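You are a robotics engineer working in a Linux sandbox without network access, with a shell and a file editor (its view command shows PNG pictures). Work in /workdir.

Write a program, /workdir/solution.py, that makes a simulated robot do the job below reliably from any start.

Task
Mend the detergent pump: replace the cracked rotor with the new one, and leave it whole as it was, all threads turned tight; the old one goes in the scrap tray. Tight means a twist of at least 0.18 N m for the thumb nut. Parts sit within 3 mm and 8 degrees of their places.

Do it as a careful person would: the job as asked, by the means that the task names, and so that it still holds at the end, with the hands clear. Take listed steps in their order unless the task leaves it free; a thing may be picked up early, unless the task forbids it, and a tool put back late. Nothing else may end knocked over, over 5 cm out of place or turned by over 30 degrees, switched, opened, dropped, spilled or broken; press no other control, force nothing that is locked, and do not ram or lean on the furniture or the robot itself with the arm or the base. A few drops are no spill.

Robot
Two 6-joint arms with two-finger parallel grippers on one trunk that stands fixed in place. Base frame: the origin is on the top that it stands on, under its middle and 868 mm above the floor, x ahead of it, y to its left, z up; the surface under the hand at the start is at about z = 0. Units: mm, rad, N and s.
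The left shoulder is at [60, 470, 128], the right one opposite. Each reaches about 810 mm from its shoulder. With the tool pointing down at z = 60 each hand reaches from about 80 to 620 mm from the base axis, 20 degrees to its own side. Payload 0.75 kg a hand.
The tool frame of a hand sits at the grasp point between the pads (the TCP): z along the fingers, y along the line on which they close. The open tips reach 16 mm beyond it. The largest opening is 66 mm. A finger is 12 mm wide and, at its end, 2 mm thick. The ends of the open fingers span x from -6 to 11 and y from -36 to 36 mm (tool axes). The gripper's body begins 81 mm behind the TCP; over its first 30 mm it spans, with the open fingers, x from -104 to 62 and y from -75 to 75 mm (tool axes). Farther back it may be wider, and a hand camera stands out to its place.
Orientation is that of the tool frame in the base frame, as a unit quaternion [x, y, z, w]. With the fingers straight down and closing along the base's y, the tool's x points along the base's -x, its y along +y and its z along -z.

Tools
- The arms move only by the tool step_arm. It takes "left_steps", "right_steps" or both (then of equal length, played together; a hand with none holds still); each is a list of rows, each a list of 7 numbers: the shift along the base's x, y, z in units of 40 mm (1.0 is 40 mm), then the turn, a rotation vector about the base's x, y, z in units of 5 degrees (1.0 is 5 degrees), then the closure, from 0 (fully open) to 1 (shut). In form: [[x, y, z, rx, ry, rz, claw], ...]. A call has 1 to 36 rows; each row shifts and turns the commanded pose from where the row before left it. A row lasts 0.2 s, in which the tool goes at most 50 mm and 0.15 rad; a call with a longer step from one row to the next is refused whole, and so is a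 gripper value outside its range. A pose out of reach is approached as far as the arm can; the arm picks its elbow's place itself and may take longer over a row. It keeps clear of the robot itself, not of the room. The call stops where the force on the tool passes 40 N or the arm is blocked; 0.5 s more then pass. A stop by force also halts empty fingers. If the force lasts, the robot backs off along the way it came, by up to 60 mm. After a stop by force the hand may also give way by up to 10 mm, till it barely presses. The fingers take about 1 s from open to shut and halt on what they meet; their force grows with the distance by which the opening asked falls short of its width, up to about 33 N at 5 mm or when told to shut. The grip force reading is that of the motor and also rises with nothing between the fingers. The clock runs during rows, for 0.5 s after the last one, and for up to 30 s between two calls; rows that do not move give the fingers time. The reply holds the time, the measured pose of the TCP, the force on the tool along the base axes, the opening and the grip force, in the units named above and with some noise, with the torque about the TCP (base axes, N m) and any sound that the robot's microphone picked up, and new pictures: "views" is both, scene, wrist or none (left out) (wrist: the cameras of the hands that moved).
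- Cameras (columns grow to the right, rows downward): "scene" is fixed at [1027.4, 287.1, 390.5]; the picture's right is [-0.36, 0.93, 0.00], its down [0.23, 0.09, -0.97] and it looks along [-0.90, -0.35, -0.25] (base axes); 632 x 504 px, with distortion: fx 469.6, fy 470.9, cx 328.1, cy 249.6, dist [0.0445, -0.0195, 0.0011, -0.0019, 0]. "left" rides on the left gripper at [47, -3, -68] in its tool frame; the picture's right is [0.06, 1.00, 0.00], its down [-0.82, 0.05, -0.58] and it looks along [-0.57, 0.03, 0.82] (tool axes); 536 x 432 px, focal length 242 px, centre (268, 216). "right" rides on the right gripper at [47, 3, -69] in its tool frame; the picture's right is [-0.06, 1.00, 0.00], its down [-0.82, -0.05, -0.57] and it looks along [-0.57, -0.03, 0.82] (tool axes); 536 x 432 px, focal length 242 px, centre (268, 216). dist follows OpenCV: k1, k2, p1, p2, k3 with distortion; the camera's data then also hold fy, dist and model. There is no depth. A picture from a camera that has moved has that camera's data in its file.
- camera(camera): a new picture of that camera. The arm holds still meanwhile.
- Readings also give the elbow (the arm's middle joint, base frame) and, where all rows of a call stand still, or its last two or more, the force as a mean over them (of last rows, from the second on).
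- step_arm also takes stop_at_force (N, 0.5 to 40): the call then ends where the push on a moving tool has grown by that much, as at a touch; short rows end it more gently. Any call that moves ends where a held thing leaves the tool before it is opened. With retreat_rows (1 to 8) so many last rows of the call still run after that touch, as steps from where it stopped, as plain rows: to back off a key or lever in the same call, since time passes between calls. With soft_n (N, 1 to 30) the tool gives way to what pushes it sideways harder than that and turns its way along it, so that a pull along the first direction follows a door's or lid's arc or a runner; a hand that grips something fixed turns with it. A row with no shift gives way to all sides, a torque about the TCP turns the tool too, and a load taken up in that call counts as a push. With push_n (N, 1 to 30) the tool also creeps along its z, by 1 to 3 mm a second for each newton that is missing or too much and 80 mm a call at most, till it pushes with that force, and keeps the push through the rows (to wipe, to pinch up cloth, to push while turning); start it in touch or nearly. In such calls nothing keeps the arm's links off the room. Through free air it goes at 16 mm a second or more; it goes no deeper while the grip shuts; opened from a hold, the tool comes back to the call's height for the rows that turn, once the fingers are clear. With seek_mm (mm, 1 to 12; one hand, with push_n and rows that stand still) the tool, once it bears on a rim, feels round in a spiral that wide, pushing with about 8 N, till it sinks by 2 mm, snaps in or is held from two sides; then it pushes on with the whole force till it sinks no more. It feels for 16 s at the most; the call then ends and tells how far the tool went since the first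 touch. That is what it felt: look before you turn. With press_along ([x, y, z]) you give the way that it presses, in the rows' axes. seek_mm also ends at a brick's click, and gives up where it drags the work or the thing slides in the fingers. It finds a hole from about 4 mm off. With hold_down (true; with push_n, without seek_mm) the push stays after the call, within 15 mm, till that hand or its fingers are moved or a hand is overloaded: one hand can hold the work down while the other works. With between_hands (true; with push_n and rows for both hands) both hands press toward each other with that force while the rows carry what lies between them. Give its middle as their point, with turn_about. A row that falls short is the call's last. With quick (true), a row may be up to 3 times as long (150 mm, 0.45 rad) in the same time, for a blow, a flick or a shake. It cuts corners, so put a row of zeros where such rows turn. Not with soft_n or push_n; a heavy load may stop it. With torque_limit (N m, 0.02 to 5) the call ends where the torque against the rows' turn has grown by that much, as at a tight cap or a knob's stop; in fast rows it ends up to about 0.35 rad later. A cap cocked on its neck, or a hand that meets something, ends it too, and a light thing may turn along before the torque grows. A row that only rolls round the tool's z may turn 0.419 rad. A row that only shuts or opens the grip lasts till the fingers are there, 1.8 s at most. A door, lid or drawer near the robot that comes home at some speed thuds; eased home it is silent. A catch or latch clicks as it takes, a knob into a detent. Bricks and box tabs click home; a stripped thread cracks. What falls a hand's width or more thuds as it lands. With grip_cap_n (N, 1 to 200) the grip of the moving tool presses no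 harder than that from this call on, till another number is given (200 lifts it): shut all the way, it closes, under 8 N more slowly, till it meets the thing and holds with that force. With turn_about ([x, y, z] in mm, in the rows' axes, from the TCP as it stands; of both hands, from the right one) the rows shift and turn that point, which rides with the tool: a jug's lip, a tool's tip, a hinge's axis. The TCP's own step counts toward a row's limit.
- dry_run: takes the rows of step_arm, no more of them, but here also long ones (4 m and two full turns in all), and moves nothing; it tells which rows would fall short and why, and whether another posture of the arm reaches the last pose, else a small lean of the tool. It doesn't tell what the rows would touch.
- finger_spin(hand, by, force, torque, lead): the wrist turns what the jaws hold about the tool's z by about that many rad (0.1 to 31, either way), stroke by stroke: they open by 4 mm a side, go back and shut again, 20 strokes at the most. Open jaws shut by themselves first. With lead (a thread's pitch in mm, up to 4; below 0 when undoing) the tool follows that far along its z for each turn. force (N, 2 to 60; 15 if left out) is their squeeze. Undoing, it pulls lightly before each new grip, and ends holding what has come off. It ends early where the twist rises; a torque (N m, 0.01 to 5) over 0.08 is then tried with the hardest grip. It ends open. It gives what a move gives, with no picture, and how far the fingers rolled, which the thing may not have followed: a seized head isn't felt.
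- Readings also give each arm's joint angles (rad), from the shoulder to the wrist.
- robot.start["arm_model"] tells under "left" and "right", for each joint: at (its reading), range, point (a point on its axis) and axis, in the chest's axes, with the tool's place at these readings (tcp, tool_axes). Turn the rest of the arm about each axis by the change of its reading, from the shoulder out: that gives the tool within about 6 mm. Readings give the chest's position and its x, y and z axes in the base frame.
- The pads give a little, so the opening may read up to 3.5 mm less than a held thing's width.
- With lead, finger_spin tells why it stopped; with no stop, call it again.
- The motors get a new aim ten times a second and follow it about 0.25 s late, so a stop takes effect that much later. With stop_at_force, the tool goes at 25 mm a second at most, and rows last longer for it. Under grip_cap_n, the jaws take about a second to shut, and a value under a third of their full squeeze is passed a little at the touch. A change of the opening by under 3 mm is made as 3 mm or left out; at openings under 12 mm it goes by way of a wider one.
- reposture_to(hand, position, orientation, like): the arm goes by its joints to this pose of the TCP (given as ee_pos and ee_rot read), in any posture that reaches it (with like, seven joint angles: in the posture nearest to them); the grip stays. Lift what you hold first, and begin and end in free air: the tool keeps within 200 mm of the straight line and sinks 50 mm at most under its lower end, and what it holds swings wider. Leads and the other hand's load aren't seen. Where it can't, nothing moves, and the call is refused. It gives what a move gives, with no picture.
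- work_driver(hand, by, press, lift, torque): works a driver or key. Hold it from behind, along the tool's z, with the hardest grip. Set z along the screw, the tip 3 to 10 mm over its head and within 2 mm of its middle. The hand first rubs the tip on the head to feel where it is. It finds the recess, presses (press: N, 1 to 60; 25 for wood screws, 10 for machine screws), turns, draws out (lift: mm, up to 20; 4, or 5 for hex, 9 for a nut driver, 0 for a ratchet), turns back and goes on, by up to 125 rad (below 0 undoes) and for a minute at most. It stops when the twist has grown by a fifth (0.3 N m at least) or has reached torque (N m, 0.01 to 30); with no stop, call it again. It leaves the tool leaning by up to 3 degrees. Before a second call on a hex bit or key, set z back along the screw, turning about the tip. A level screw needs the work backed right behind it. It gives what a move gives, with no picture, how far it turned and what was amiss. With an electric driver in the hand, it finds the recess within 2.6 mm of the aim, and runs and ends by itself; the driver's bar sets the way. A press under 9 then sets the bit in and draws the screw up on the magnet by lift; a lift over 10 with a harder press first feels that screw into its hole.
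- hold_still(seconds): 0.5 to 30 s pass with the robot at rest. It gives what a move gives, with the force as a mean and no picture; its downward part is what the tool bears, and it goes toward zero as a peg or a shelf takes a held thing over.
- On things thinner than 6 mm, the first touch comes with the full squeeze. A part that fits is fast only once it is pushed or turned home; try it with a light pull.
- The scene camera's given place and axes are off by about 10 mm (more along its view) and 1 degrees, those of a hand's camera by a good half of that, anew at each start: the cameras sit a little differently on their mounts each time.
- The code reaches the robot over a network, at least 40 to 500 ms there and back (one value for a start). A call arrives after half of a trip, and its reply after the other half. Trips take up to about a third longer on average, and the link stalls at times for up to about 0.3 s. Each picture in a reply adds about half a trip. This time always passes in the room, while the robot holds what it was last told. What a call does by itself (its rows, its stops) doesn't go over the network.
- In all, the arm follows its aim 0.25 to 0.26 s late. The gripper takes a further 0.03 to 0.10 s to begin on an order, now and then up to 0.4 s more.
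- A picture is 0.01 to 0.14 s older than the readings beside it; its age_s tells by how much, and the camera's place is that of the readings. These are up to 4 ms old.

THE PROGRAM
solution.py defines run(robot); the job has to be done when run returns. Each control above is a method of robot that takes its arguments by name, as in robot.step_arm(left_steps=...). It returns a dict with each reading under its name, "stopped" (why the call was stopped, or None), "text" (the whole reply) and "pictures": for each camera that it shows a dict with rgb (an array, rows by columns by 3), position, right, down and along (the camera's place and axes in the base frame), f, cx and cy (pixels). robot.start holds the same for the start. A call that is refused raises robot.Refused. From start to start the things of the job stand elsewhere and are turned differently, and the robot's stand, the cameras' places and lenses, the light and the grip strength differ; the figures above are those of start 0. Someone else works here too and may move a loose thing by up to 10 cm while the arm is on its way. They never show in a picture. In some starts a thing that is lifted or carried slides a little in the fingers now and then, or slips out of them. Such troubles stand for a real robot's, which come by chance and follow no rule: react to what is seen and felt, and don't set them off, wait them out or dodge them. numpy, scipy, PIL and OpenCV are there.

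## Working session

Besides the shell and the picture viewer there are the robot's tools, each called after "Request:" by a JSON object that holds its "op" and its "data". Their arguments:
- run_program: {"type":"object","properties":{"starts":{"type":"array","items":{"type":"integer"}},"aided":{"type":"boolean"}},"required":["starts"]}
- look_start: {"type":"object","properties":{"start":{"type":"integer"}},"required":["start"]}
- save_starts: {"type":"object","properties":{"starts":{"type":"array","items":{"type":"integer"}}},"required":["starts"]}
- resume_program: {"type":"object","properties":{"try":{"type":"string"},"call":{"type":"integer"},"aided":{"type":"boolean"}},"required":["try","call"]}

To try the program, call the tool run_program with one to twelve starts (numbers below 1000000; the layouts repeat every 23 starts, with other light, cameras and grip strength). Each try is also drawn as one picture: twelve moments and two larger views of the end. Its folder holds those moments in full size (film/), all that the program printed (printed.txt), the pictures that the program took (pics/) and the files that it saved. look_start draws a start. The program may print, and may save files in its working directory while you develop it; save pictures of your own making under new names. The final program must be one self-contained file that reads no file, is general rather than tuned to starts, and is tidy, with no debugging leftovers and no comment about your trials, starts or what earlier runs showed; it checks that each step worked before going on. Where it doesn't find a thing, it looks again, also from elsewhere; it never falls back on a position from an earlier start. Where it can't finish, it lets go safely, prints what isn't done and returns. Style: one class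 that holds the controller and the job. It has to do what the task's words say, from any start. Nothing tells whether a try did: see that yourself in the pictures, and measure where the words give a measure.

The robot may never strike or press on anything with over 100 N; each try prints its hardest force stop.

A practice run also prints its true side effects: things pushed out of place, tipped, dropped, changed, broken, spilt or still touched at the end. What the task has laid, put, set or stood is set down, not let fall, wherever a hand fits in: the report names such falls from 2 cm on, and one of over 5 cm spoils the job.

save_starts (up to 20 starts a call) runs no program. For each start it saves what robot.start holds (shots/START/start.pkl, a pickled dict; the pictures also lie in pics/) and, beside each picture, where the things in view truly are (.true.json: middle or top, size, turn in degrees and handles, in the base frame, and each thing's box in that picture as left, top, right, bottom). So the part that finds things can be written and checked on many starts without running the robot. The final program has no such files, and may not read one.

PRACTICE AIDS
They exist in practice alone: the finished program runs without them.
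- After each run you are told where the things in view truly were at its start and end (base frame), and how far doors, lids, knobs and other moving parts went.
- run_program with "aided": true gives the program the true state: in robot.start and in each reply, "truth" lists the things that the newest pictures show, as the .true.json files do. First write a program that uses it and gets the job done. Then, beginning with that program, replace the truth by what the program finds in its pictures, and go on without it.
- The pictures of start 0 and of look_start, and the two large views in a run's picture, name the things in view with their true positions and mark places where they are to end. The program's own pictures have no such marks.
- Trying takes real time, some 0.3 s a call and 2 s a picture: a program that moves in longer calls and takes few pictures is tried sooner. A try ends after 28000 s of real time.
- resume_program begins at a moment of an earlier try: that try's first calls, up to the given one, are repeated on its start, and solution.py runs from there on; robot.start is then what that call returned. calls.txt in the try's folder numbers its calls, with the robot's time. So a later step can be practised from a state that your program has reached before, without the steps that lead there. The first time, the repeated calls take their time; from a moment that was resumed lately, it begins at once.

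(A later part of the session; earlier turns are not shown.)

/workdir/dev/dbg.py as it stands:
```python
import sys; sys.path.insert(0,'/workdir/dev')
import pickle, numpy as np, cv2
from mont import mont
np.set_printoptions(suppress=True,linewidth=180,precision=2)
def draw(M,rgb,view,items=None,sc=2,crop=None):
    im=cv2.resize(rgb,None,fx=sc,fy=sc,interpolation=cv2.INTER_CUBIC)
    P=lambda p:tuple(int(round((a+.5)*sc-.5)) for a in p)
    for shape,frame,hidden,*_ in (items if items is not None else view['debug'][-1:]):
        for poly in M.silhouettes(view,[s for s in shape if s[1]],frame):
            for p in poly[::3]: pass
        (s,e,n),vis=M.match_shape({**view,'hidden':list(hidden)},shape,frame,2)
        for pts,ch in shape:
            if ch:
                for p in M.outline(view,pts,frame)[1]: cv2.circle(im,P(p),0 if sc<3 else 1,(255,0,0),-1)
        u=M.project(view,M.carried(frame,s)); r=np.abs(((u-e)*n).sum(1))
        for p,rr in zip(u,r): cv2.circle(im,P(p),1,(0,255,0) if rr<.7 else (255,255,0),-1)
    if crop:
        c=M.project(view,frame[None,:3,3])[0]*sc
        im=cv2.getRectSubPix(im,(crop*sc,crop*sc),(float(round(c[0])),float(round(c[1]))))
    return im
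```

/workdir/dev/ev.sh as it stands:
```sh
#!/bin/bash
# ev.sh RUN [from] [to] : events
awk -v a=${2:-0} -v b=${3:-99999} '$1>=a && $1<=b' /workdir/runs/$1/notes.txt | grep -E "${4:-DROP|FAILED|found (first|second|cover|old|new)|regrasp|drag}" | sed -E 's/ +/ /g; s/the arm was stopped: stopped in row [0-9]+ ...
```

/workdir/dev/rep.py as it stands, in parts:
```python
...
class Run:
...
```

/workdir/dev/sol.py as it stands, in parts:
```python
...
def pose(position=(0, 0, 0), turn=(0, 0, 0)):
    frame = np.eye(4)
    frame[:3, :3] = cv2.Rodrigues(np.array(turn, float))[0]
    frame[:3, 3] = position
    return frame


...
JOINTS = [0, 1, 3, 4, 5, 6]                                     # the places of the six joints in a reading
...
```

Request:
{"op": "run_program", "data": {"starts": [16,17,2,4,5,6,7,9], "aided": true}}

```text
start 16: the program ran to its end; ended at 933 s after 667 calls; force stops 0; side effects: none; picture: runs/019_start16/film.png
truly, at the start (base frame, mm): new rotor middle [222.0, 39.0, 14.0], turned -168.0 degrees; pump cover middle [270.0, 220.0, 69.0], turned -90.0 degrees; thumb nut middle [270.0, 262.0, 82.0], turned -90.0 degrees; thumb nut middle [270.0, 178.0, 82.0], turned -90.0 degrees; cracked rotor middle [270.0, 220.0, 64.0], turned -90.0 degrees; scrap tray top [296.0, 361.0, 4.0], turned 49.0 degrees; large wooden board middle [554.0, -413.0, 6.0], turned -90.0 degrees; fork middle [591.0, -252.0, 22.0], turned 144.0 degrees; main switch middle [509.0, 446.0, 73.0], turned to 0.0 degrees (shut 0.0, open 90.0); scrap tray middle [296.0, 361.0, 13.0], turned 49.0 degrees; belt switch middle [509.0, 385.0, 73.0], turned to 0.0 degrees (shut 0.0, open 50.0); green wash button middle [509.0, 329.0, 68.0], slid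 to -0.0 (shut 0.0, open 4.0); red stop button middle [509.0, 287.0, 68.0], slid to -0.0 (shut 0.0, open 4.0)
truly, at the end (base frame, mm): new rotor middle [270.0, 220.0, 64.0], turned -90.0 degrees; pump cover middle [270.0, 221.0, 69.0], turned -90.0 degrees; thumb nut middle [270.0, 262.0, 82.0], turned 124.0 degrees; thumb nut middle [270.0, 178.0, 82.0], turned -60.0 degrees; cracked rotor middle [297.0, 361.0, 18.0], turned -70.0 degrees; scrap tray top [296.0, 361.0, 4.0], turned 49.0 degrees; scrap tray middle [296.0, 361.0, 13.0], turned 49.0 degrees; large wooden board middle [554.0, -413.0, 6.0], turned -90.0 degrees; red stop button middle [509.0, 287.0, 68.0], slid to -0.0 (shut 0.0, open 4.0); green wash button middle [509.0, 329.0, 68.0], slid to -0.0 (shut 0.0, open 4.0); fork middle [540.0, -271.0, 25.0], turned 68.0 degrees; belt switch middle [509.0, 385.0, 73.0], turned to 0.0 degrees (shut 0.0, open 50.0); fork middle [591.0, -252.0, 22.0], turned 144.0 degrees
truly, parts that move: main switch turns from 0 (shut) to 90 (open) degrees: 0 at the start, 0 to 0 on the way, 0 at the end; belt switch turns from 0 (shut) to 50 (open) degrees: 0 at the start, 0 to 0 on the way, 0 at the end; green wash button slides from 0 (shut) to 4 (open) mm: -0 at the start, -0 to -0 on the way, -0 at the end; red stop button slides from 0 (shut) to 4 (open) mm: -0 at the start, -0 to -0 on the way, -0 at the end

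start 17: the program ran to its end; ended at 1301 s after 862 calls; force stops 0; side effects: none; picture: runs/019_start17/film.png
truly, at the start (base frame, mm): new rotor middle [341.0, 105.0, 14.0], turned 167.0 degrees; pump cover middle [220.0, 220.0, 69.0], turned -90.0 degrees; thumb nut middle [220.0, 262.0, 82.0], turned -90.0 degrees; thumb nut middle [220.0, 178.0, 82.0], turned -90.0 degrees; cracked rotor middle [220.0, 220.0, 64.0], turned -90.0 degrees; scrap tray top [134.0, 275.0, 4.0], turned 87.0 degrees; large wooden board middle [504.0, -413.0, 6.0], turned -90.0 degrees; belt switch middle [459.0, 385.0, 73.0], turned to 0.0 degrees (shut 0.0, open 50.0); main switch middle [459.0, 446.0, 73.0], turned to 0.0 degrees (shut 0.0, open 90.0); green wash button middle [459.0, 329.0, 68.0], slid to -0.0 (shut 0.0, open 4.0); red stop button middle [459.0, 287.0, 68.0], slid to -0.0 (shut 0.0, open 4.0); fork middle [490.0, -271.0, 25.0], turned 68.0 degrees; fork middle [541.0, -252.0, 22.0], turned 144.0 degrees; scrap tray middle [134.0, 275.0, 13.0], turned 87.0 degrees
truly, at the end (base frame, mm): new rotor middle [220.0, 220.0, 64.0], turned 90.0 degrees; pump cover middle [220.0, 220.0, 69.0], turned -89.0 degrees; thumb nut middle [220.0, 262.0, 82.0], turned -150.0 degrees; thumb nut middle [220.0, 178.0, 82.0], turned 20.0 degrees; cracked rotor middle [130.0, 276.0, 18.0], turned -94.0 degrees; scrap tray top [130.0, 276.0, 4.0], turned 83.0 degrees; scrap tray middle [130.0, 276.0, 13.0], turned 83.0 degrees; large wooden board middle [504.0, -413.0, 6.0], turned -90.0 degrees; red stop button middle [459.0, 287.0, 68.0], slid to -0.0 (shut 0.0, open 4.0); fork middle [490.0, -271.0, 25.0], turned 68.0 degrees; green wash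 button middle [459.0, 329.0, 68.0], slid to -0.0 (shut 0.0, open 4.0); belt switch middle [459.0, 385.0, 73.0], turned to 0.0 degrees (shut 0.0, open 50.0); fork middle [541.0, -252.0, 22.0], turned 144.0 degrees
truly, parts that move: belt switch turns from 0 (shut) to 50 (open) degrees: 0 at the start, 0 to 0 on the way, 0 at the end; main switch turns from 0 (shut) to 90 (open) degrees: 0 at the start, 0 to 0 on the way, 0 at the end; green wash button slides from 0 (shut) to 4 (open) mm: -0 at the start, -0 to -0 on the way, -0 at the end; red stop button slides from 0 (shut) to 4 (open) mm: -0 at the start, -0 to -0 on the way, -0 at the end
107 remove_nut: 4 : the held thing left the tool; the co
357 fit_cover: 5 : the held thing left the tool; the co

start 2: the program ran to its end; ended at 930 s after 676 calls; force stops 0; side effects: none; picture: runs/019_start2/film.png
truly, at the start (base frame, mm): new rotor middle [342.0, 42.0, 14.0], turned -177.0 degrees; pump cover middle [320.0, 320.0, 69.0], turned -90.0 degrees; thumb nut middle [320.0, 362.0, 82.0], turned -90.0 degrees; thumb nut middle [320.0, 278.0, 82.0], turned -90.0 degrees; cracked rotor middle [320.0, 320.0, 64.0], turned -90.0 degrees; scrap tray top [380.0, 201.0, 4.0], turned -175.0 degrees; large wooden board middle [604.0, -313.0, 6.0], turned -90.0 degrees; scrap tray middle [380.0, 201.0, 13.0], turned -175.0 degrees; fork middle [590.0, -171.0, 25.0], turned 68.0 degrees; red stop button middle [559.0, 387.0, 68.0], slid to -0.0 (shut 0.0, open 4.0); green wash button middle [559.0, 429.0, 68.0], slid to -0.0 (shut 0.0, open 4.0); fork middle [641.0, -152.0, 22.0], turned 144.0 degrees; belt switch middle [559.0, 485.0, 73.0], turned to 0.0 degrees (shut 0.0, open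 50.0)
truly, at the end (base frame, mm): new rotor middle [320.0, 320.0, 64.0], turned -90.0 degrees; pump cover middle [319.0, 321.0, 69.0], turned -90.0 degrees; thumb nut middle [320.0, 362.0, 82.0], turned 5.0 degrees; thumb nut middle [320.0, 278.0, 82.0], turned 74.0 degrees; cracked rotor middle [378.0, 203.0, 18.0], turned -85.0 degrees; scrap tray top [380.0, 201.0, 4.0], turned -175.0 degrees; scrap tray middle [380.0, 201.0, 13.0], turned -175.0 degrees; red stop button middle [559.0, 387.0, 68.0], slid to -0.0 (shut 0.0, open 4.0); green wash button middle [559.0, 429.0, 68.0], slid to -0.0 (shut 0.0, open 4.0); large wooden board middle [604.0, -313.0, 6.0], turned -90.0 degrees; belt switch middle [559.0, 485.0, 73.0], turned to 0.0 degrees (shut 0.0, open 50.0); main switch middle [559.0, 546.0, 73.0], turned to 0.0 degrees (shut 0.0, open 90.0); fork middle [590.0, -171.0, 25.0], turned 68.0 degrees; fork middle [641.0, -152.0, 22.0], turned 144.0 degrees
truly, parts that move: red stop button slides from 0 (shut) to 4 (open) mm: -0 at the start, -0 to -0 on the way, -0 at the end; green wash button slides from 0 (shut) to 4 (open) mm: -0 at the start, -0 to -0 on the way, -0 at the end; belt switch turns from 0 (shut) to 50 (open) degrees: 0 at the start, 0 to 0 on the way, 0 at the end; main switch turns from 0 (shut) to 90 (open) degrees: 0 at the start, 0 to 0 on the way, 0 at the end

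start 4: the program ran to its end; ended at 1319 s after 736 calls; force stops 2, the hardest at 62 N; side effects: none; picture: runs/019_start4/film.png
truly, at the start (base frame, mm): new rotor middle [250.0, 60.0, 14.0], turned -118.0 degrees; pump cover middle [270.0, 220.0, 69.0], turned -90.0 degrees; thumb nut middle [270.0, 262.0, 82.0], turned -90.0 degrees; thumb nut middle [270.0, 178.0, 82.0], turned -90.0 degrees; cracked rotor middle [270.0, 220.0, 64.0], turned -90.0 degrees; scrap tray top [260.0, 390.0, 4.0], turned -90.0 degrees; scrap tray middle [260.0, 390.0, 13.0], turned -90.0 degrees; belt switch middle [509.0, 385.0, 73.0], turned to 0.0 degrees (shut 0.0, open 50.0); large wooden board middle [554.0, -413.0, 6.0], turned -90.0 degrees; main switch middle [509.0, 446.0, 73.0], turned to 0.0 degrees (shut 0.0, open 90.0); green wash button middle [509.0, 329.0, 68.0], slid to -0.0 (shut 0.0, open 4.0); red stop button middle [509.0, 287.0, 68.0], slid to -0.0 (shut 0.0, open 4.0); fork middle [540.0, -271.0, 25.0], turned 68.0 degrees; fork middle [591.0, -252.0, 22.0], turned 144.0 degrees
truly, at the end (base frame, mm): new rotor middle [270.0, 220.0, 64.0], turned -90.0 degrees; pump cover middle [269.0, 220.0, 69.0], turned -90.0 degrees; thumb nut middle [45.0, 54.0, 8.0], turned -125.0 degrees; thumb nut middle [270.0, 178.0, 82.0], turned 151.0 degrees; cracked rotor middle [260.0, 390.0, 18.0], turned -61.0 degrees; large wooden board middle [554.0, -413.0, 6.0], turned -90.0 degrees; fork middle [540.0, -271.0, 25.0], turned 68.0 degrees; fork middle [591.0, -252.0, 22.0], turned 144.0 degrees; scrap tray middle [260.0, 390.0, 13.0], turned -90.0 degrees
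truly, parts that move: belt switch turns from 0 (shut) to 50 (open) degrees: 0 at the start, 0 to 0 on the way, 0 at the end; main switch turns from 0 (shut) to 90 (open) degrees: 0 at the start, 0 to 0 on the way, 0 at the end; green wash button slides from 0 (shut) to 4 (open) mm: -0 at the start, -0 to -0 on the way, -0 at the end; red stop button slides from 0 (shut) to 4 (open) mm: -0 at the start, -0 to -0 on the way, -0 at the end
236 remove_cover: the cover has been moved
708 fit_nut: the hand did not get to its place
714 fit_nut: the hand did not get to its place
720 fit_nut: the hand did not get to its place
721 fit_nut: 2 : the force on the tool passed its lim
722 fit_nut: 2 : the arm was blocked (hand on somethi
725 fit_nut: 1 : the arm was blocked (arm near the ro
731 fit_nut: the hand did not get to its place
732 fit_nut: 2 : the force on the tool passed its lim
733 fit_nut: 1 : the arm was blocked (hand on somethi
734 fit_nut: 1 : the arm was blocked (hand on somethi
Not done: step 10: the arm was stopped: stopped in row 1 (left hand): the arm was blocked (hand on something outside); the commanded pose is now the measured one

start 5: the program ran to its end; ended at 568 s after 334 calls; force stops 0; side effects: none; picture: runs/019_start5/film.png
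truly, at the start (base frame, mm): new rotor middle [219.0, 187.0, 14.0], turned 76.0 degrees; pump cover middle [320.0, 220.0, 69.0], turned -90.0 degrees; thumb nut middle [320.0, 262.0, 82.0], turned -90.0 degrees; thumb nut middle [320.0, 178.0, 82.0], turned -90.0 degrees; cracked rotor middle [320.0, 220.0, 64.0], turned -90.0 degrees; scrap tray top [418.0, 266.0, 4.0], turned 177.0 degrees; large wooden board middle [604.0, -413.0, 6.0], turned -90.0 degrees; fork middle [590.0, -271.0, 25.0], turned 68.0 degrees; scrap tray middle [418.0, 266.0, 13.0], turned 177.0 degrees; belt switch middle [559.0, 385.0, 73.0], turned to 0.0 degrees (shut 0.0, open 50.0); green wash button middle [559.0, 329.0, 68.0], slid to -0.0 (shut 0.0, open 4.0); red stop button middle [559.0, 287.0, 68.0], slid to -0.0 (shut 0.0, open 4.0); main switch middle [559.0, 446.0, 73.0], turned to 0.0 degrees (shut 0.0, open 90.0); fork middle [641.0, -252.0, 22.0], turned 144.0 degrees
truly, at the end (base frame, mm): new rotor middle [219.0, 187.0, 14.0], turned 76.0 degrees; pump cover middle [320.0, 220.0, 69.0], turned -90.0 degrees; thumb nut middle [342.0, 224.0, 82.0], turned 25.0 degrees; thumb nut middle [216.0, 268.0, 8.0], turned 10.0 degrees; cracked rotor middle [320.0, 220.0, 64.0], turned -90.0 degrees; scrap tray top [418.0, 266.0, 4.0], turned 177.0 degrees; scrap tray middle [418.0, 266.0, 13.0], turned 177.0 degrees; large wooden board middle [604.0, -413.0, 6.0], turned -90.0 degrees; red stop button middle [559.0, 287.0, 68.0], slid to -0.0 (shut 0.0, open 4.0); fork middle [590.0, -271.0, 25.0], turned 68.0 degrees; green wash button middle [559.0, 329.0, 68.0], slid to -0.0 (shut 0.0, open 4.0); belt switch middle [559.0, 385.0, 73.0], turned to 0.0 degrees (shut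 0.0, open 50.0); fork middle [641.0, -252.0, 22.0], turned 144.0 degrees; main switch middle [559.0, 446.0, 73.0], turned to 0.0 degrees (shut 0.0, open 90.0)
truly, parts that move: belt switch turns from 0 (shut) to 50 (open) degrees: 0 at the start, 0 to 0 on the way, 0 at the end; green wash button slides from 0 (shut) to 4 (open) mm: -0 at the start, -0 to -0 on the way, -0 at the end; red stop button slides from 0 (shut) to 4 (open) mm: -0 at the start, -0 to -0 on the way, -0 at the end; main switch turns from 0 (shut) to 90 (open) degrees: 0 at the start, 0 to 0 on the way, 0 at the end
214 remove_nut: the hand has no room at the second nut
226 remove_nut: the hand has no room at the second nut
238 remove_nut: the hand has no room at the second nut
250 remove_nut: the hand has no room at the second nut
262 remove_nut: the hand has no room at the second nut
274 remove_nut: the hand has no room at the second nut
286 remove_nut: the hand has no room at the second nut
298 remove_nut: the hand has no room at the second nut
310 remove_nut: the hand has no room at the second nut
322 remove_nut: the hand has no room at the second nut
334 remove_nut: the hand has no room at the second nut
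Not done: step 4: the hand has no room at the second nut

start 6: the program ran to its end; ended at 445 s after 283 calls; force stops 0; side effects: none; picture: runs/019_start6/film.png
truly, at the start (base frame, mm): new rotor middle [99.0, 55.0, 14.0], turned -144.0 degrees; pump cover middle [170.0, 220.0, 69.0], turned -90.0 degrees; thumb nut middle [170.0, 262.0, 82.0], turned -90.0 degrees; thumb nut middle [170.0, 178.0, 82.0], turned -90.0 degrees; cracked rotor middle [170.0, 220.0, 64.0], turned -90.0 degrees; scrap tray top [81.0, 269.0, 4.0], turned -92.0 degrees; large wooden board middle [454.0, -413.0, 6.0], turned -90.0 degrees; belt switch middle [409.0, 385.0, 73.0], turned to 0.0 degrees (shut 0.0, open 50.0); main switch middle [409.0, 446.0, 73.0], turned to 0.0 degrees (shut 0.0, open 90.0); fork middle [440.0, -271.0, 25.0], turned 68.0 degrees; green wash button middle [409.0, 329.0, 68.0], slid to -0.0 (shut 0.0, open 4.0); red stop button middle [409.0, 287.0, 68.0], slid to -0.0 (shut 0.0, open 4.0); fork middle [491.0, -252.0, 22.0], turned 144.0 degrees; scrap tray middle [81.0, 269.0, 13.0], turned -92.0 degrees
truly, at the end (base frame, mm): new rotor middle [99.0, 55.0, 14.0], turned -144.0 degrees; pump cover middle [170.0, 220.0, 69.0], turned -90.0 degrees; thumb nut middle [-3.0, -225.0, 13.0], turned 39.0 degrees; thumb nut middle [274.0, 220.0, 8.0], turned 37.0 degrees; cracked rotor middle [170.0, 220.0, 64.0], turned -90.0 degrees; scrap tray top [81.0, 269.0, 4.0], turned -92.0 degrees; large wooden board middle [454.0, -413.0, 6.0], turned -90.0 degrees; fork middle [440.0, -271.0, 25.0], turned 68.0 degrees; scrap tray middle [81.0, 269.0, 13.0], turned -92.0 degrees; fork middle [491.0, -252.0, 22.0], turned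 144.0 degrees; red stop button middle [409.0, 287.0, 68.0], slid to -0.0 (shut 0.0, open 4.0); green wash button middle [409.0, 329.0, 68.0], slid to -0.0 (shut 0.0, open 4.0); belt switch middle [409.0, 385.0, 73.0], turned to 0.0 degrees (shut 0.0, open 50.0); main switch middle [409.0, 446.0, 73.0], turned to 0.0 degrees (shut 0.0, open 90.0)
truly, parts that move: belt switch turns from 0 (shut) to 50 (open) degrees: 0 at the start, 0 to 0 on the way, 0 at the end; main switch turns from 0 (shut) to 90 (open) degrees: 0 at the start, 0 to 0 on the way, 0 at the end; green wash button slides from 0 (shut) to 4 (open) mm: -0 at the start, -0 to -0 on the way, -0 at the end; red stop button slides from 0 (shut) to 4 (open) mm: -0 at the start, -0 to -0 on the way, -0 at the end
215 remove_nut: the second nut has been moved
229 remove_nut: the hand did not get to its place
235 remove_nut: the hand did not get to its place
241 remove_nut: the hand did not get to its place
247 remove_nut: the hand did not get to its place
253 remove_nut: the hand did not get to its place
259 remove_nut: the hand did not get to its place
265 remove_nut: the hand did not get to its place
271 remove_nut: the hand did not get to its place
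277 remove_nut: the hand did not get to its place
283 remove_nut: the hand did not get to its place
Not done: step 4: the hand did not get to its place

start 7: the program ran to its end; ended at 882 s after 608 calls; force stops 0; side effects: none; picture: runs/019_start7/film.png
truly, at the start (base frame, mm): new rotor middle [253.0, 294.0, 14.0], turned -74.0 degrees; pump cover middle [170.0, 270.0, 69.0], turned -90.0 degrees; thumb nut middle [170.0, 312.0, 82.0], turned -90.0 degrees; thumb nut middle [170.0, 228.0, 82.0], turned -90.0 degrees; cracked rotor middle [170.0, 270.0, 64.0], turned -90.0 degrees; scrap tray top [103.0, 146.0, 4.0], turned 171.0 degrees; large wooden board middle [454.0, -363.0, 6.0], turned -90.0 degrees; belt switch middle [409.0, 435.0, 73.0], turned to 0.0 degrees (shut 0.0, open 50.0); main switch middle [409.0, 496.0, 73.0], turned to 0.0 degrees (shut 0.0, open 90.0); green wash button middle [409.0, 379.0, 68.0], slid to -0.0 (shut 0.0, open 4.0); red stop button middle [409.0, 337.0, 68.0], slid to -0.0 (shut 0.0, open 4.0); fork middle [440.0, -221.0, 25.0], turned 68.0 degrees; fork middle [491.0, -202.0, 22.0], turned 144.0 degrees
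truly, at the end (base frame, mm): new rotor middle [170.0, 270.0, 64.0], turned -90.0 degrees; pump cover middle [170.0, 271.0, 69.0], turned -90.0 degrees; thumb nut middle [170.0, 312.0, 82.0], turned 3.0 degrees; thumb nut middle [170.0, 228.0, 82.0], turned -76.0 degrees; cracked rotor middle [105.0, 147.0, 18.0], turned -130.0 degrees; scrap tray top [103.0, 146.0, 4.0], turned 171.0 degrees; large wooden board middle [454.0, -363.0, 6.0], turned -90.0 degrees; scrap tray middle [103.0, 146.0, 13.0], turned 171.0 degrees; red stop button middle [409.0, 337.0, 68.0], slid to -0.0 (shut 0.0, open 4.0); green wash button middle [409.0, 379.0, 68.0], slid to -0.0 (shut 0.0, open 4.0); fork middle [440.0, -221.0, 25.0], turned 68.0 degrees; belt switch middle [409.0, 435.0, 73.0], turned to 0.0 degrees (shut 0.0, open 50.0); fork middle [491.0, -202.0, 22.0], turned 144.0 degrees; main switch middle [409.0, 496.0, 73.0], turned to 0.0 degrees (shut 0.0, open 90.0)
truly, parts that move: belt switch turns from 0 (shut) to 50 (open) degrees: 0 at the start, 0 to 0 on the way, 0 at the end; main switch turns from 0 (shut) to 90 (open) degrees: 0 at the start, 0 to 0 on the way, 0 at the end; green wash button slides from 0 (shut) to 4 (open) mm: -0 at the start, -0 to -0 on the way, -0 at the end; red stop button slides from 0 (shut) to 4 (open) mm: -0 at the start, -0 to -0 on the way, -0 at the end

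start 9: the program ran to its end; ended at 1287 s after 809 calls; force stops 1, the hardest at 40 N; side effects: none; picture: runs/019_start9/film.png
truly, at the start (base frame, mm): new rotor middle [181.0, 102.0, 14.0], turned -171.0 degrees; pump cover middle [270.0, 220.0, 69.0], turned -90.0 degrees; thumb nut middle [270.0, 262.0, 82.0], turned -90.0 degrees; thumb nut middle [270.0, 178.0, 82.0], turned -90.0 degrees; cracked rotor middle [270.0, 220.0, 64.0], turned -90.0 degrees; scrap tray top [359.0, 232.0, 4.0], turned 94.0 degrees; large wooden board middle [554.0, -413.0, 6.0], turned -90.0 degrees; fork middle [540.0, -271.0, 25.0], turned 68.0 degrees; fork middle [591.0, -252.0, 22.0], turned 144.0 degrees; scrap tray middle [359.0, 232.0, 13.0], turned 94.0 degrees; belt switch middle [509.0, 385.0, 73.0], turned to 0.0 degrees (shut 0.0, open 50.0); green wash button middle [509.0, 329.0, 68.0], slid to -0.0 (shut 0.0, open 4.0); red stop button middle [509.0, 287.0, 68.0], slid to -0.0 (shut 0.0, open 4.0); main switch middle [509.0, 446.0, 73.0], turned to 0.0 degrees (shut 0.0, open 90.0)
truly, at the end (base frame, mm): new rotor middle [270.0, 220.0, 64.0], turned -90.0 degrees; pump cover middle [270.0, 220.0, 69.0], turned -91.0 degrees; thumb nut middle [166.0, 218.0, 13.0], turned 164.0 degrees; thumb nut middle [270.0, 178.0, 82.0], turned 40.0 degrees; cracked rotor middle [357.0, 229.0, 18.0], turned -88.0 degrees; scrap tray top [359.0, 232.0, 4.0], turned 94.0 degrees; large wooden board middle [554.0, -413.0, 6.0], turned -90.0 degrees; scrap tray middle [359.0, 232.0, 13.0], turned 94.0 degrees; fork middle [540.0, -271.0, 25.0], turned 68.0 degrees; fork middle [591.0, -252.0, 22.0], turned 144.0 degrees; red stop button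 middle [509.0, 287.0, 68.0], slid to -0.0 (shut 0.0, open 4.0); green wash button middle [509.0, 329.0, 68.0], slid to -0.0 (shut 0.0, open 4.0)
truly, parts that move: belt switch turns from 0 (shut) to 50 (open) degrees: 0 at the start, 0 to 0 on the way, 0 at the end; green wash button slides from 0 (shut) to 4 (open) mm: -0 at the start, -0 to -0 on the way, -0 at the end; red stop button slides from 0 (shut) to 4 (open) mm: -0 at the start, -0 to -0 on the way, -0 at the end; main switch turns from 0 (shut) to 90 (open) degrees: 0 at the start, 0 to 0 on the way, 0 at the end
551 fit_nut: 1 : the force on the tool passed its lim
761 fit_nut: the hand did not get to its place
767 fit_nut: the hand did not get to its place
773 fit_nut: the hand did not get to its place
779 fit_nut: the hand did not get to its place
785 fit_nut: the hand did not get to its place
791 fit_nut: the hand did not get to its place
797 fit_nut: the hand did not get to its place
803 fit_nut: the hand did not get to its place
809 fit_nut: the hand did not get to its place
Not done: step 10: the hand did not get to its place
```

```bash
cd /workdir; F="DROP|FAILED|found|regrasp|drag|pick"; echo == 4; W=160 dev/ev.sh 019_start4 600 725 "$F" | grep -v "dropped$"; echo == 5; W=160 dev/ev.sh 019_start5 180 214 "$F"| grep -v "dropped$"; echo == 6; W=160 dev/ev.sh 019_start6 180 235 "$F"| grep -v "dropped$"; echo == 9; W=160 dev/ev.sh 019_start9 530 767 "$F"| grep -v "dropped$"
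```

```text
== 4
601 pick second nut [-116.5 -0.6 13.5 -11.4 -56.1 -0.6] merit -0.1 room 12.4 hold up [-1. 0. 0.0] hand lean 0.
617 regrasp second nut [-1. 0. 0.0] [13.8 -0.0 9.1]
639 found second nut [372.1 213.9 10.9] tilt 38.8 yaw 161.5 rel [107.2 -8.0 4.7 ] [([373.0, 216.0, 11.0], -166.0, 40), ([270.0, 178.0, 82.0], 151.0, 0)]
645 pick second nut [107.8 -6.8 4.7 -31.2 -17.7 -15.5] merit 10.0 room 11.5 hold up [ 0.3 0. -0.9] hand lean -0.3
661 regrasp second nut [ 0.3 0.0 -0.9] [-2.1 0.0 20.8]
663 DROP second nut [ -75.3 49.8 134.5 7.9 -11.0 -137.2]
684 found second nut [39.0 57.0 8.6] tilt 176.3 yaw 174.4 rel [-225.2 -165.4 16.6] [([45.0, 54.0, 8.0], -125.0, 180), ([270.0, 178.0, 82.0], 151.0, 0)]
689 pick second nut [-224.6 -165.8 16.8 -2.1 2.8 175.9] merit -21.6 room 3.9 hold up [0.6 0. 0.7] hand lean -0.7
708 FAILED fit_nut the hand did not get to its place
714 FAILED fit_nut the hand did not get to its place
720 FAILED fit_nut the hand did not get to its place
721 FAILED fit_nut the force on the tool passed its limit at 62 N (the readings are from after the stop)
722 FAILED fit_nut the arm was blocked (hand on something outside)
725 FAILED fit_nut the arm was blocked (arm near the robot's body)
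== 5
189 DROP second nut [ 47.5 3.9 126.5 -0.3 -0.9 124.8]
202 found second nut [340.7 223.1 9.8] tilt 178.1 yaw 86.2 rel [22.8 3.9 17.8] [([342.0, 224.0, 82.0], 25.0, 180), ([216.0, 268.0, 8.0], 10.0, 0)]
214 found second nut [340.6 223.0 10.2] tilt 175.8 yaw 151.4 rel [23.1 3.9 18.2] [([342.0, 224.0, 82.0], 25.0, 180), ([216.0, 268.0, 8.0], 10.0, 0)]
214 pick second nut [ 23.1 3.9 18.2 -1.2 3.9 152.2] merit -611.3 room -22.9 hold up [0.6 0. 0.7] hand lean -0.7
214 drag second nut [26.0 3.8 34.2 0. -0. 0.8] [35. 0.] room -22.2 [([342.0, 224.0, 82.0], 25.0, 180), ([216.0, 268.0, 8.0], 10.0, 0)]
214 FAILED remove_nut the hand has no room at the second nut
== 6
189 DROP second nut [ 90.9 -60.2 75.4 -0.5 -0.2 179.9]
203 found second nut [105.8 62.8 12.2 ] tilt 81.2 yaw 139.7 rel [ -65.7 -165.3 10.9] [([-3.0, -225.0, 13.0], 39.0, 90), ([274.0, 220.0, 8.0], 37.0, 0)]
207 pick second nut [ -66.1 -164.8 11. -55.8 9.1 141.2] merit -6.1 room 2.9 hold up [ 0.7 0. -0.6] hand lean -0.5
215 FAILED remove_nut the second nut has been moved
229 FAILED remove_nut the hand did not get to its place
235 FAILED remove_nut the hand did not get to its place
== 9
541 found second nut [194.1 248.8 8.7] tilt 175.6 yaw -159.0 rel [-72.0 24.8 16.7] [([198.0, 245.0, 8.0], 67.0, 180), ([270.0, 178.0, 82.0], 40.0, 0)]
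541 pick second nut [ -72.0 24.8 16.7 -4.1 1.1 -156.6] merit -9.5 room 16.4 hold up [0.7 0. 0.7 ] hand lean -0.7
551 FAILED fit_nut the force on the tool passed its limit at 40 N (the readings are from after the stop)
568 found second nut [195.5 251.0 8.6] tilt 176.2 yaw 167.9 rel [-70.9 27.0 16.6] [([199.0, 247.0, 8.0], 65.0, 180), ([270.0, 178.0, 82.0], 40.0, 0)]
568 pick second nut [-70.9 27.0 16.6 -3.6 -0.7 170.3] merit -13.4 room 11.4 hold up [-0.6 0. 0.8] hand lean 0.6
582 regrasp second nut [-0.6 0.0 0.8 ] [ 6.7 -0.3 5.2]
584 DROP second nut [ -69.8 35.2 130.1 -6.9 -36.1 -123.4]
596 found second nut [201.4 210.0 8.4] tilt 177.6 yaw -146.2 rel [-63.5 -14.0 16.4] [([207.0, 207.0, 8.0], 78.0, 180), ([270.0, 178.0, 82.0], 40.0, 0)]
600 pick second nut [ -63.7 -14.0 16.5 -0.5 -1.9 -141.3] merit -12.8 room 6.6 hold up [0.6 0. 0.7] hand lean -0.7
613 regrasp second nut [0.6 0. 0.7] [1.1 0.0 6.0]
635 found second nut [165.1 264.5 12.3 ] tilt 87.7 yaw 92.4 rel [-106.7 32.4 11.9] [([169.0, 260.0, 13.0], -39.0, 90), ([270.0, 178.0, 82.0], 40.0, 0)]
639 pick second nut [-106.5 32.4 12.2 -45.5 34.6 89.2] merit -0.8 room 12.5 hold up [ 1. 0. -0.0] hand lean 0.
653 regrasp second nut [ 1. -0. -0.0] [-7.9 0.0 9.2 ]
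676 found second nut [133.6 195.9 9.2] tilt 0. yaw 4.7 rel [-130.4 -31.0 1.2] [([139.0, 190.0, 8.0], -100.0, 0), ([270.0, 178.0, 82.0], 40.0, 0)]
678 pick second nut [-130.6 -30.7 1.3 0. 0. 7.1] merit 24.7 room 14.7 hold up [ 0. 0. -1.] hand lean 0.
692 DROP second nut [-12.4 30.0 127.4 -0.7 0.7 115.9]
705 found second nut [ 63.1 191.2 8.7] tilt 178.9 yaw -85.4 rel [-200.7 -38.8 16.7] [([69.0, 180.0, 8.0], -138.0, 180), ([270.0, 178.0, 82.0], 40.0, 0)]
709 pick second nut [-200.2 -38.6 16.9 0.7 -0.7 95.5] merit -8.7 room 18.1 hold up [0.6 0. 0.7] hand lean -0.7
721 regrasp second nut [ 0.6 -0. 0.7] [0.6 0.0 5.3]
743 found second nut [160.9 222.8 12.7] tilt 87.9 yaw -147.3 rel [-106.5 -10.7 12.4] [([166.0, 218.0, 13.0], 164.0, 90), ([270.0, 178.0, 82.0], 40.0, 0)]
747 pick second nut [-106.0 -10.4 12.4 -55.1 15.4 -131.6] merit 1.4 room 14.6 hold up [ 0.8 0. -0.5] hand lean -0.5
761 FAILED fit_nut the hand did not get to its place
767 FAILED fit_nut the hand did not get to its place
```

```bash
cd /workdir/dev; cat > v18.py <<'E'
from rep import *
import sys
R=Run(sys.argv[1])
for n in map(int,sys.argv[2:]):
    e=R.log[n-1]; q=e['left_joint angles']; f=pose(e['left_ee_pos'],Rotation.from_quat(e['left_ee_rot']).as_rotvec())
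    print(n,np.array(q)[JOINTS],f[:3,3].round(),'z',f[:3,2],'x',f[:3,0],'F',e['left_contact_force'],'w',e['left_width'],[x[:70] for x in e['extra']][:1])
E
python3 v18.py 019_start4 690 693 696 699 702 708 714 720 721; echo; python3 v18.py 019_start6 222 223 224 229 235;  echo; python3 v18.py 019_start9 547 549 550 551 748 749 750 752 755 761 767; cd ..;  W=120 dev/ev.sh 019_start9 547 551 "move|remeas"; W=120 dev/ev.sh 019_start9 748 756 "move|remeas"; W=120 dev/ev.sh 019_start6 221 224 "move|remeas|insp"
```

```text
690 [ 1.51  0.07  1.76  0.03  1.3  -0.11] [ 76.  96. 148.] z [-0.03 -0.02 -1.  ] x [ 0.04  1.   -0.02] F [-0.3, 1.4, -1.7] w 41.9 []
693 [ 1.26 -0.11  2.27  1.01  0.72 -1.59] [ 64.  92. 123.] z [-0.4  -0.58 -0.71] x [ 0.38  0.6  -0.7 ] F [0.9, -1.6, -0.3] w 41.9 []
696 [ 1.26  0.09  2.36  1.34  0.62 -2.  ] [61. 92. 49.] z [-0.41 -0.57 -0.71] x [ 0.38  0.6  -0.7 ] F [-0.7, 2.5, 0.4] w 41.9 []
699 [ 1.27  0.09  2.36  1.36  0.62 -2.03] [60. 90. 49.] z [-0.42 -0.58 -0.7 ] x [ 0.38  0.6  -0.71] F [-0.3, -0.5, -0.1] w 41.9 []
702 [ 1.3   0.17  2.3   1.37  0.58 -2.  ] [59. 73. 33.] z [-0.4  -0.56 -0.72] x [ 0.37  0.62 -0.69] F [-0.6, 1.8, 0.4] w 41.9 []
708 [ 1.32  0.22  2.26  1.35  0.57 -1.98] [56. 64. 24.] z [-0.41 -0.54 -0.73] x [ 0.38  0.63 -0.68] F [4.3, 18.8, 20.3] w 41.0 []
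714 [ 1.32  0.23  2.23  1.38  0.56 -1.35] [59. 51. 31.] z [-0.4  -0.57 -0.72] x [-0.2   0.82 -0.54] F [4.3, -2.3, 9.1] w 41.9 []
720 [ 1.32  0.23  2.23  1.39  0.56 -1.35] [59. 51. 31.] z [-0.39 -0.58 -0.72] x [-0.21  0.82 -0.54] F [3.8, -1.7, 11.1] w 41.9 []
721 [ 1.31  0.23  2.25  1.45  0.57 -1.4 ] [60. 51. 31.] z [-0.4  -0.59 -0.7 ] x [-0.24  0.81 -0.54] F [-1.5, -0.2, 4.4] w 41.6 ['stopped in row 2 (left hand): the force on the tool passed its limit a']

222 [ 1.27 -0.02  1.87  0.02  1.3   0.07] [156. 144. 148.] z [-0.02 -0.   -1.  ] x [-0.36  0.93  0.01] F [0.2, -3.2, 0.7] w 66.0 []
223 [ 1.28 -0.02  1.87  0.01  1.3   0.07] [156. 143. 148.] z [-0.01 -0.   -1.  ] x [-0.36  0.93  0.  ] F [0.9, -1.4, 0.0] w 66.0 []
224 [1.58 0.43 1.25 0.01 1.47 0.11] [ 53.  -6. 143.] z [-0.01  0.01 -1.  ] x [-0.1   0.99  0.01] F [-0.3, 3.6, -1.1] w 66.0 []
229 [1.58 0.43 1.25 0.01 1.47 0.11] [ 53.  -6. 144.] z [-0.01  0.01 -1.  ] x [-0.1   0.99  0.01] F [-0.4, 3.6, 0.3] w 66.0 []
235 [ 1.3  -0.02  1.48  0.    1.68  0.08] [153. 130. 262.] z [-0.  0. -1.] x [-0.35  0.94  0.  ] F [-0.4, 2.9, -2.1] w 66.0 []

547 [ 1.75 -0.2   2.65 -0.96  0.95  2.42] [157. 258.  53.] z [ 0.66 -0.12 -0.75] x [-0.75 -0.04 -0.66] F [1.3, -0.6, 0.2] w 41.7 []
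549 [ 1.58 -0.14  2.69 -1.08  0.81  2.41] [186. 264.  32.] z [ 0.64 -0.11 -0.76] x [-0.77 -0.   -0.64] F [0.5, 1.6, 0.2] w 41.7 []
550 [ 1.51 -0.06  2.68 -1.17  0.74  2.43] [196. 259.  18.] z [ 0.63 -0.1  -0.77] x [-0.77  0.03 -0.63] F [-17.3, 12.3, 24.5] w 42.7 []
551 [ 1.51 -0.06  2.68 -1.16  0.75  2.42] [198. 261.  17.] z [ 0.63 -0.09 -0.77] x [-0.77  0.04 -0.64] F [1.0, -2.1, 0.7] w 33.9 ['stopped in row 1 (left hand): the force on the tool passed its limit a']
748 [ 1.17 -0.22  2.07  0.08  1.28  0.03] [157. 204. 150.] z [-0.06 -0.04 -1.  ] x [-0.44  0.9  -0.  ] F [-0.5, 1.0, -0.6] w 42.0 []
749 [ 1.17 -0.22  2.07  0.08  1.28  0.03] [157. 204. 150.] z [-0.06 -0.04 -1.  ] x [-0.44  0.9  -0.01] F [-0.7, 0.3, -0.7] w 42.0 []
750 [ 1.12 -0.9   2.76  0.11  0.52 -0.89] [149. 260. 131.] z [ 0.25 -0.65 -0.72] x [ 0.43  0.74 -0.52] F [0.7, -0.3, 0.9] w 42.0 []
752 [ 1.15 -0.65  2.95  0.38  0.1  -1.15] [146. 262.  56.] z [ 0.25 -0.63 -0.73] x [ 0.43  0.75 -0.51] F [-0.6, 2.3, -0.1] w 42.0 []
755 [ 1.15 -0.64  2.95  0.41  0.09 -1.17] [146. 259.  57.] z [ 0.25 -0.64 -0.73] x [ 0.43  0.75 -0.51] F [0.3, -0.2, -1.4] w 42.0 []
761 [ 1.13 -0.62  2.94  0.65  0.09  1.62] [149. 256.  58.] z [ 0.24 -0.64 -0.73] x [-0.51 -0.72  0.47] F [-0.3, 0.1, -0.3] w 42.0 []
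767 [ 1.28 -0.88  2.61 -0.09  0.74 -0.82] [138. 255. 162.] z [ 0.24 -0.58 -0.78] x [ 0.59  0.72 -0.36] F [-0.4, -0.4, 1.3] w 42.0 []
547 remeasure second nut [ -61.7 35.9 10.7 -2.2 2.2 -157.2] 34 0.7
548 move [-80.2 38.6 29.9 -6.7 -38.8 -7.2] miss [-0.4 0.9 -0.3 ] [ 0.4 0.5 -0.2] lag [ 7.1 21.4 -6.2 -15.6 -12.1 26.3] F
549 remeasure second nut [ -61.7 34.2 10.9 -0.0 2.7 -158.4] 46 0.7
550 move [-65.9 34.4 14.9 -5.9 -38.3 -8.4 ] miss [-3.9 0.5 0.7] [-0.2 0.0 -0.2] lag [ 11.4 25.9 -7.0 -23.4 -7.2 35.3] F 
750 move [-118.5 31.6 121.0 -35.7 -14.8 -106.3] miss [1.9 1.6 7.4] [-0.4 -0.2 -0.4] lag [ 17.7 12.3 -1.2 3.4 -26.8 0.1] 
751 move [-118.5 31.6 53.8 -35.7 -14.8 -106.3] miss [-1.4 5.3 0.7] [ 0.6 -0.2 -0.5] lag [ 26.7 21.3 6.9 -5.5 -35.8 9.1] 
752 move [-118.5 31.6 53.8 -35.7 -14.8 -106.3] miss [-1.3 3.9 -0.0] [ 0.5 -0.0 -0.3] lag [ 34.0 30.3 3.1 3.4 -44.8 0.1] 
753 move [-118.5 31.6 53.8 -35.7 -14.8 -106.3] miss [-1.2 2.2 0.4] [ 0.3 -0. -0.5 ] lag [ 40.2 39.3 -0.2 12.4 -53.8 -0.8
754 move [-118.5 31.6 53.8 -35.7 -14.8 -106.3] miss [-1.0 0.8 0.4] [ 0.1 0.0 -0.3] lag [ 45.1 48.3 -1.4 3.7 -62.8 8.1] F
755 remeasure second nut [ -99.6 -7.8 11.8 -55.1 15.3 -133.4] 48 0.9
756 move [-105.9 19.2 35.7 -35.6 -14.9 -106.4 ] miss [-13.4 14.1 18.5] [-38.9 108.9 127.4] lag [ 48.0 54.1 -1.5 -5.2 -71
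222 move [-12.4 -75.9 150. -0. -0. -73.3] miss [-1.2 -0.6 0.2] [-0.0 1.1 -0.1] lag [ -2.1 1.5 16.3 22.7 -35.3 -20.3] F [
223 inspect second nut [154.4 155.2 8. ] 0 [([-3.0, -225.0, 13.0], 39.0, 90), ([274.0, 220.0, 8.0], 37.0, 0)]
224 move [-158.2 -295.7 150. -0. 0. -95.0] miss [40.7 69.3 -4.6] [0.3 0.6 6.1] lag [ 2.4 -0.1 18.8 13.7 -38.4 -11.3] F [
```

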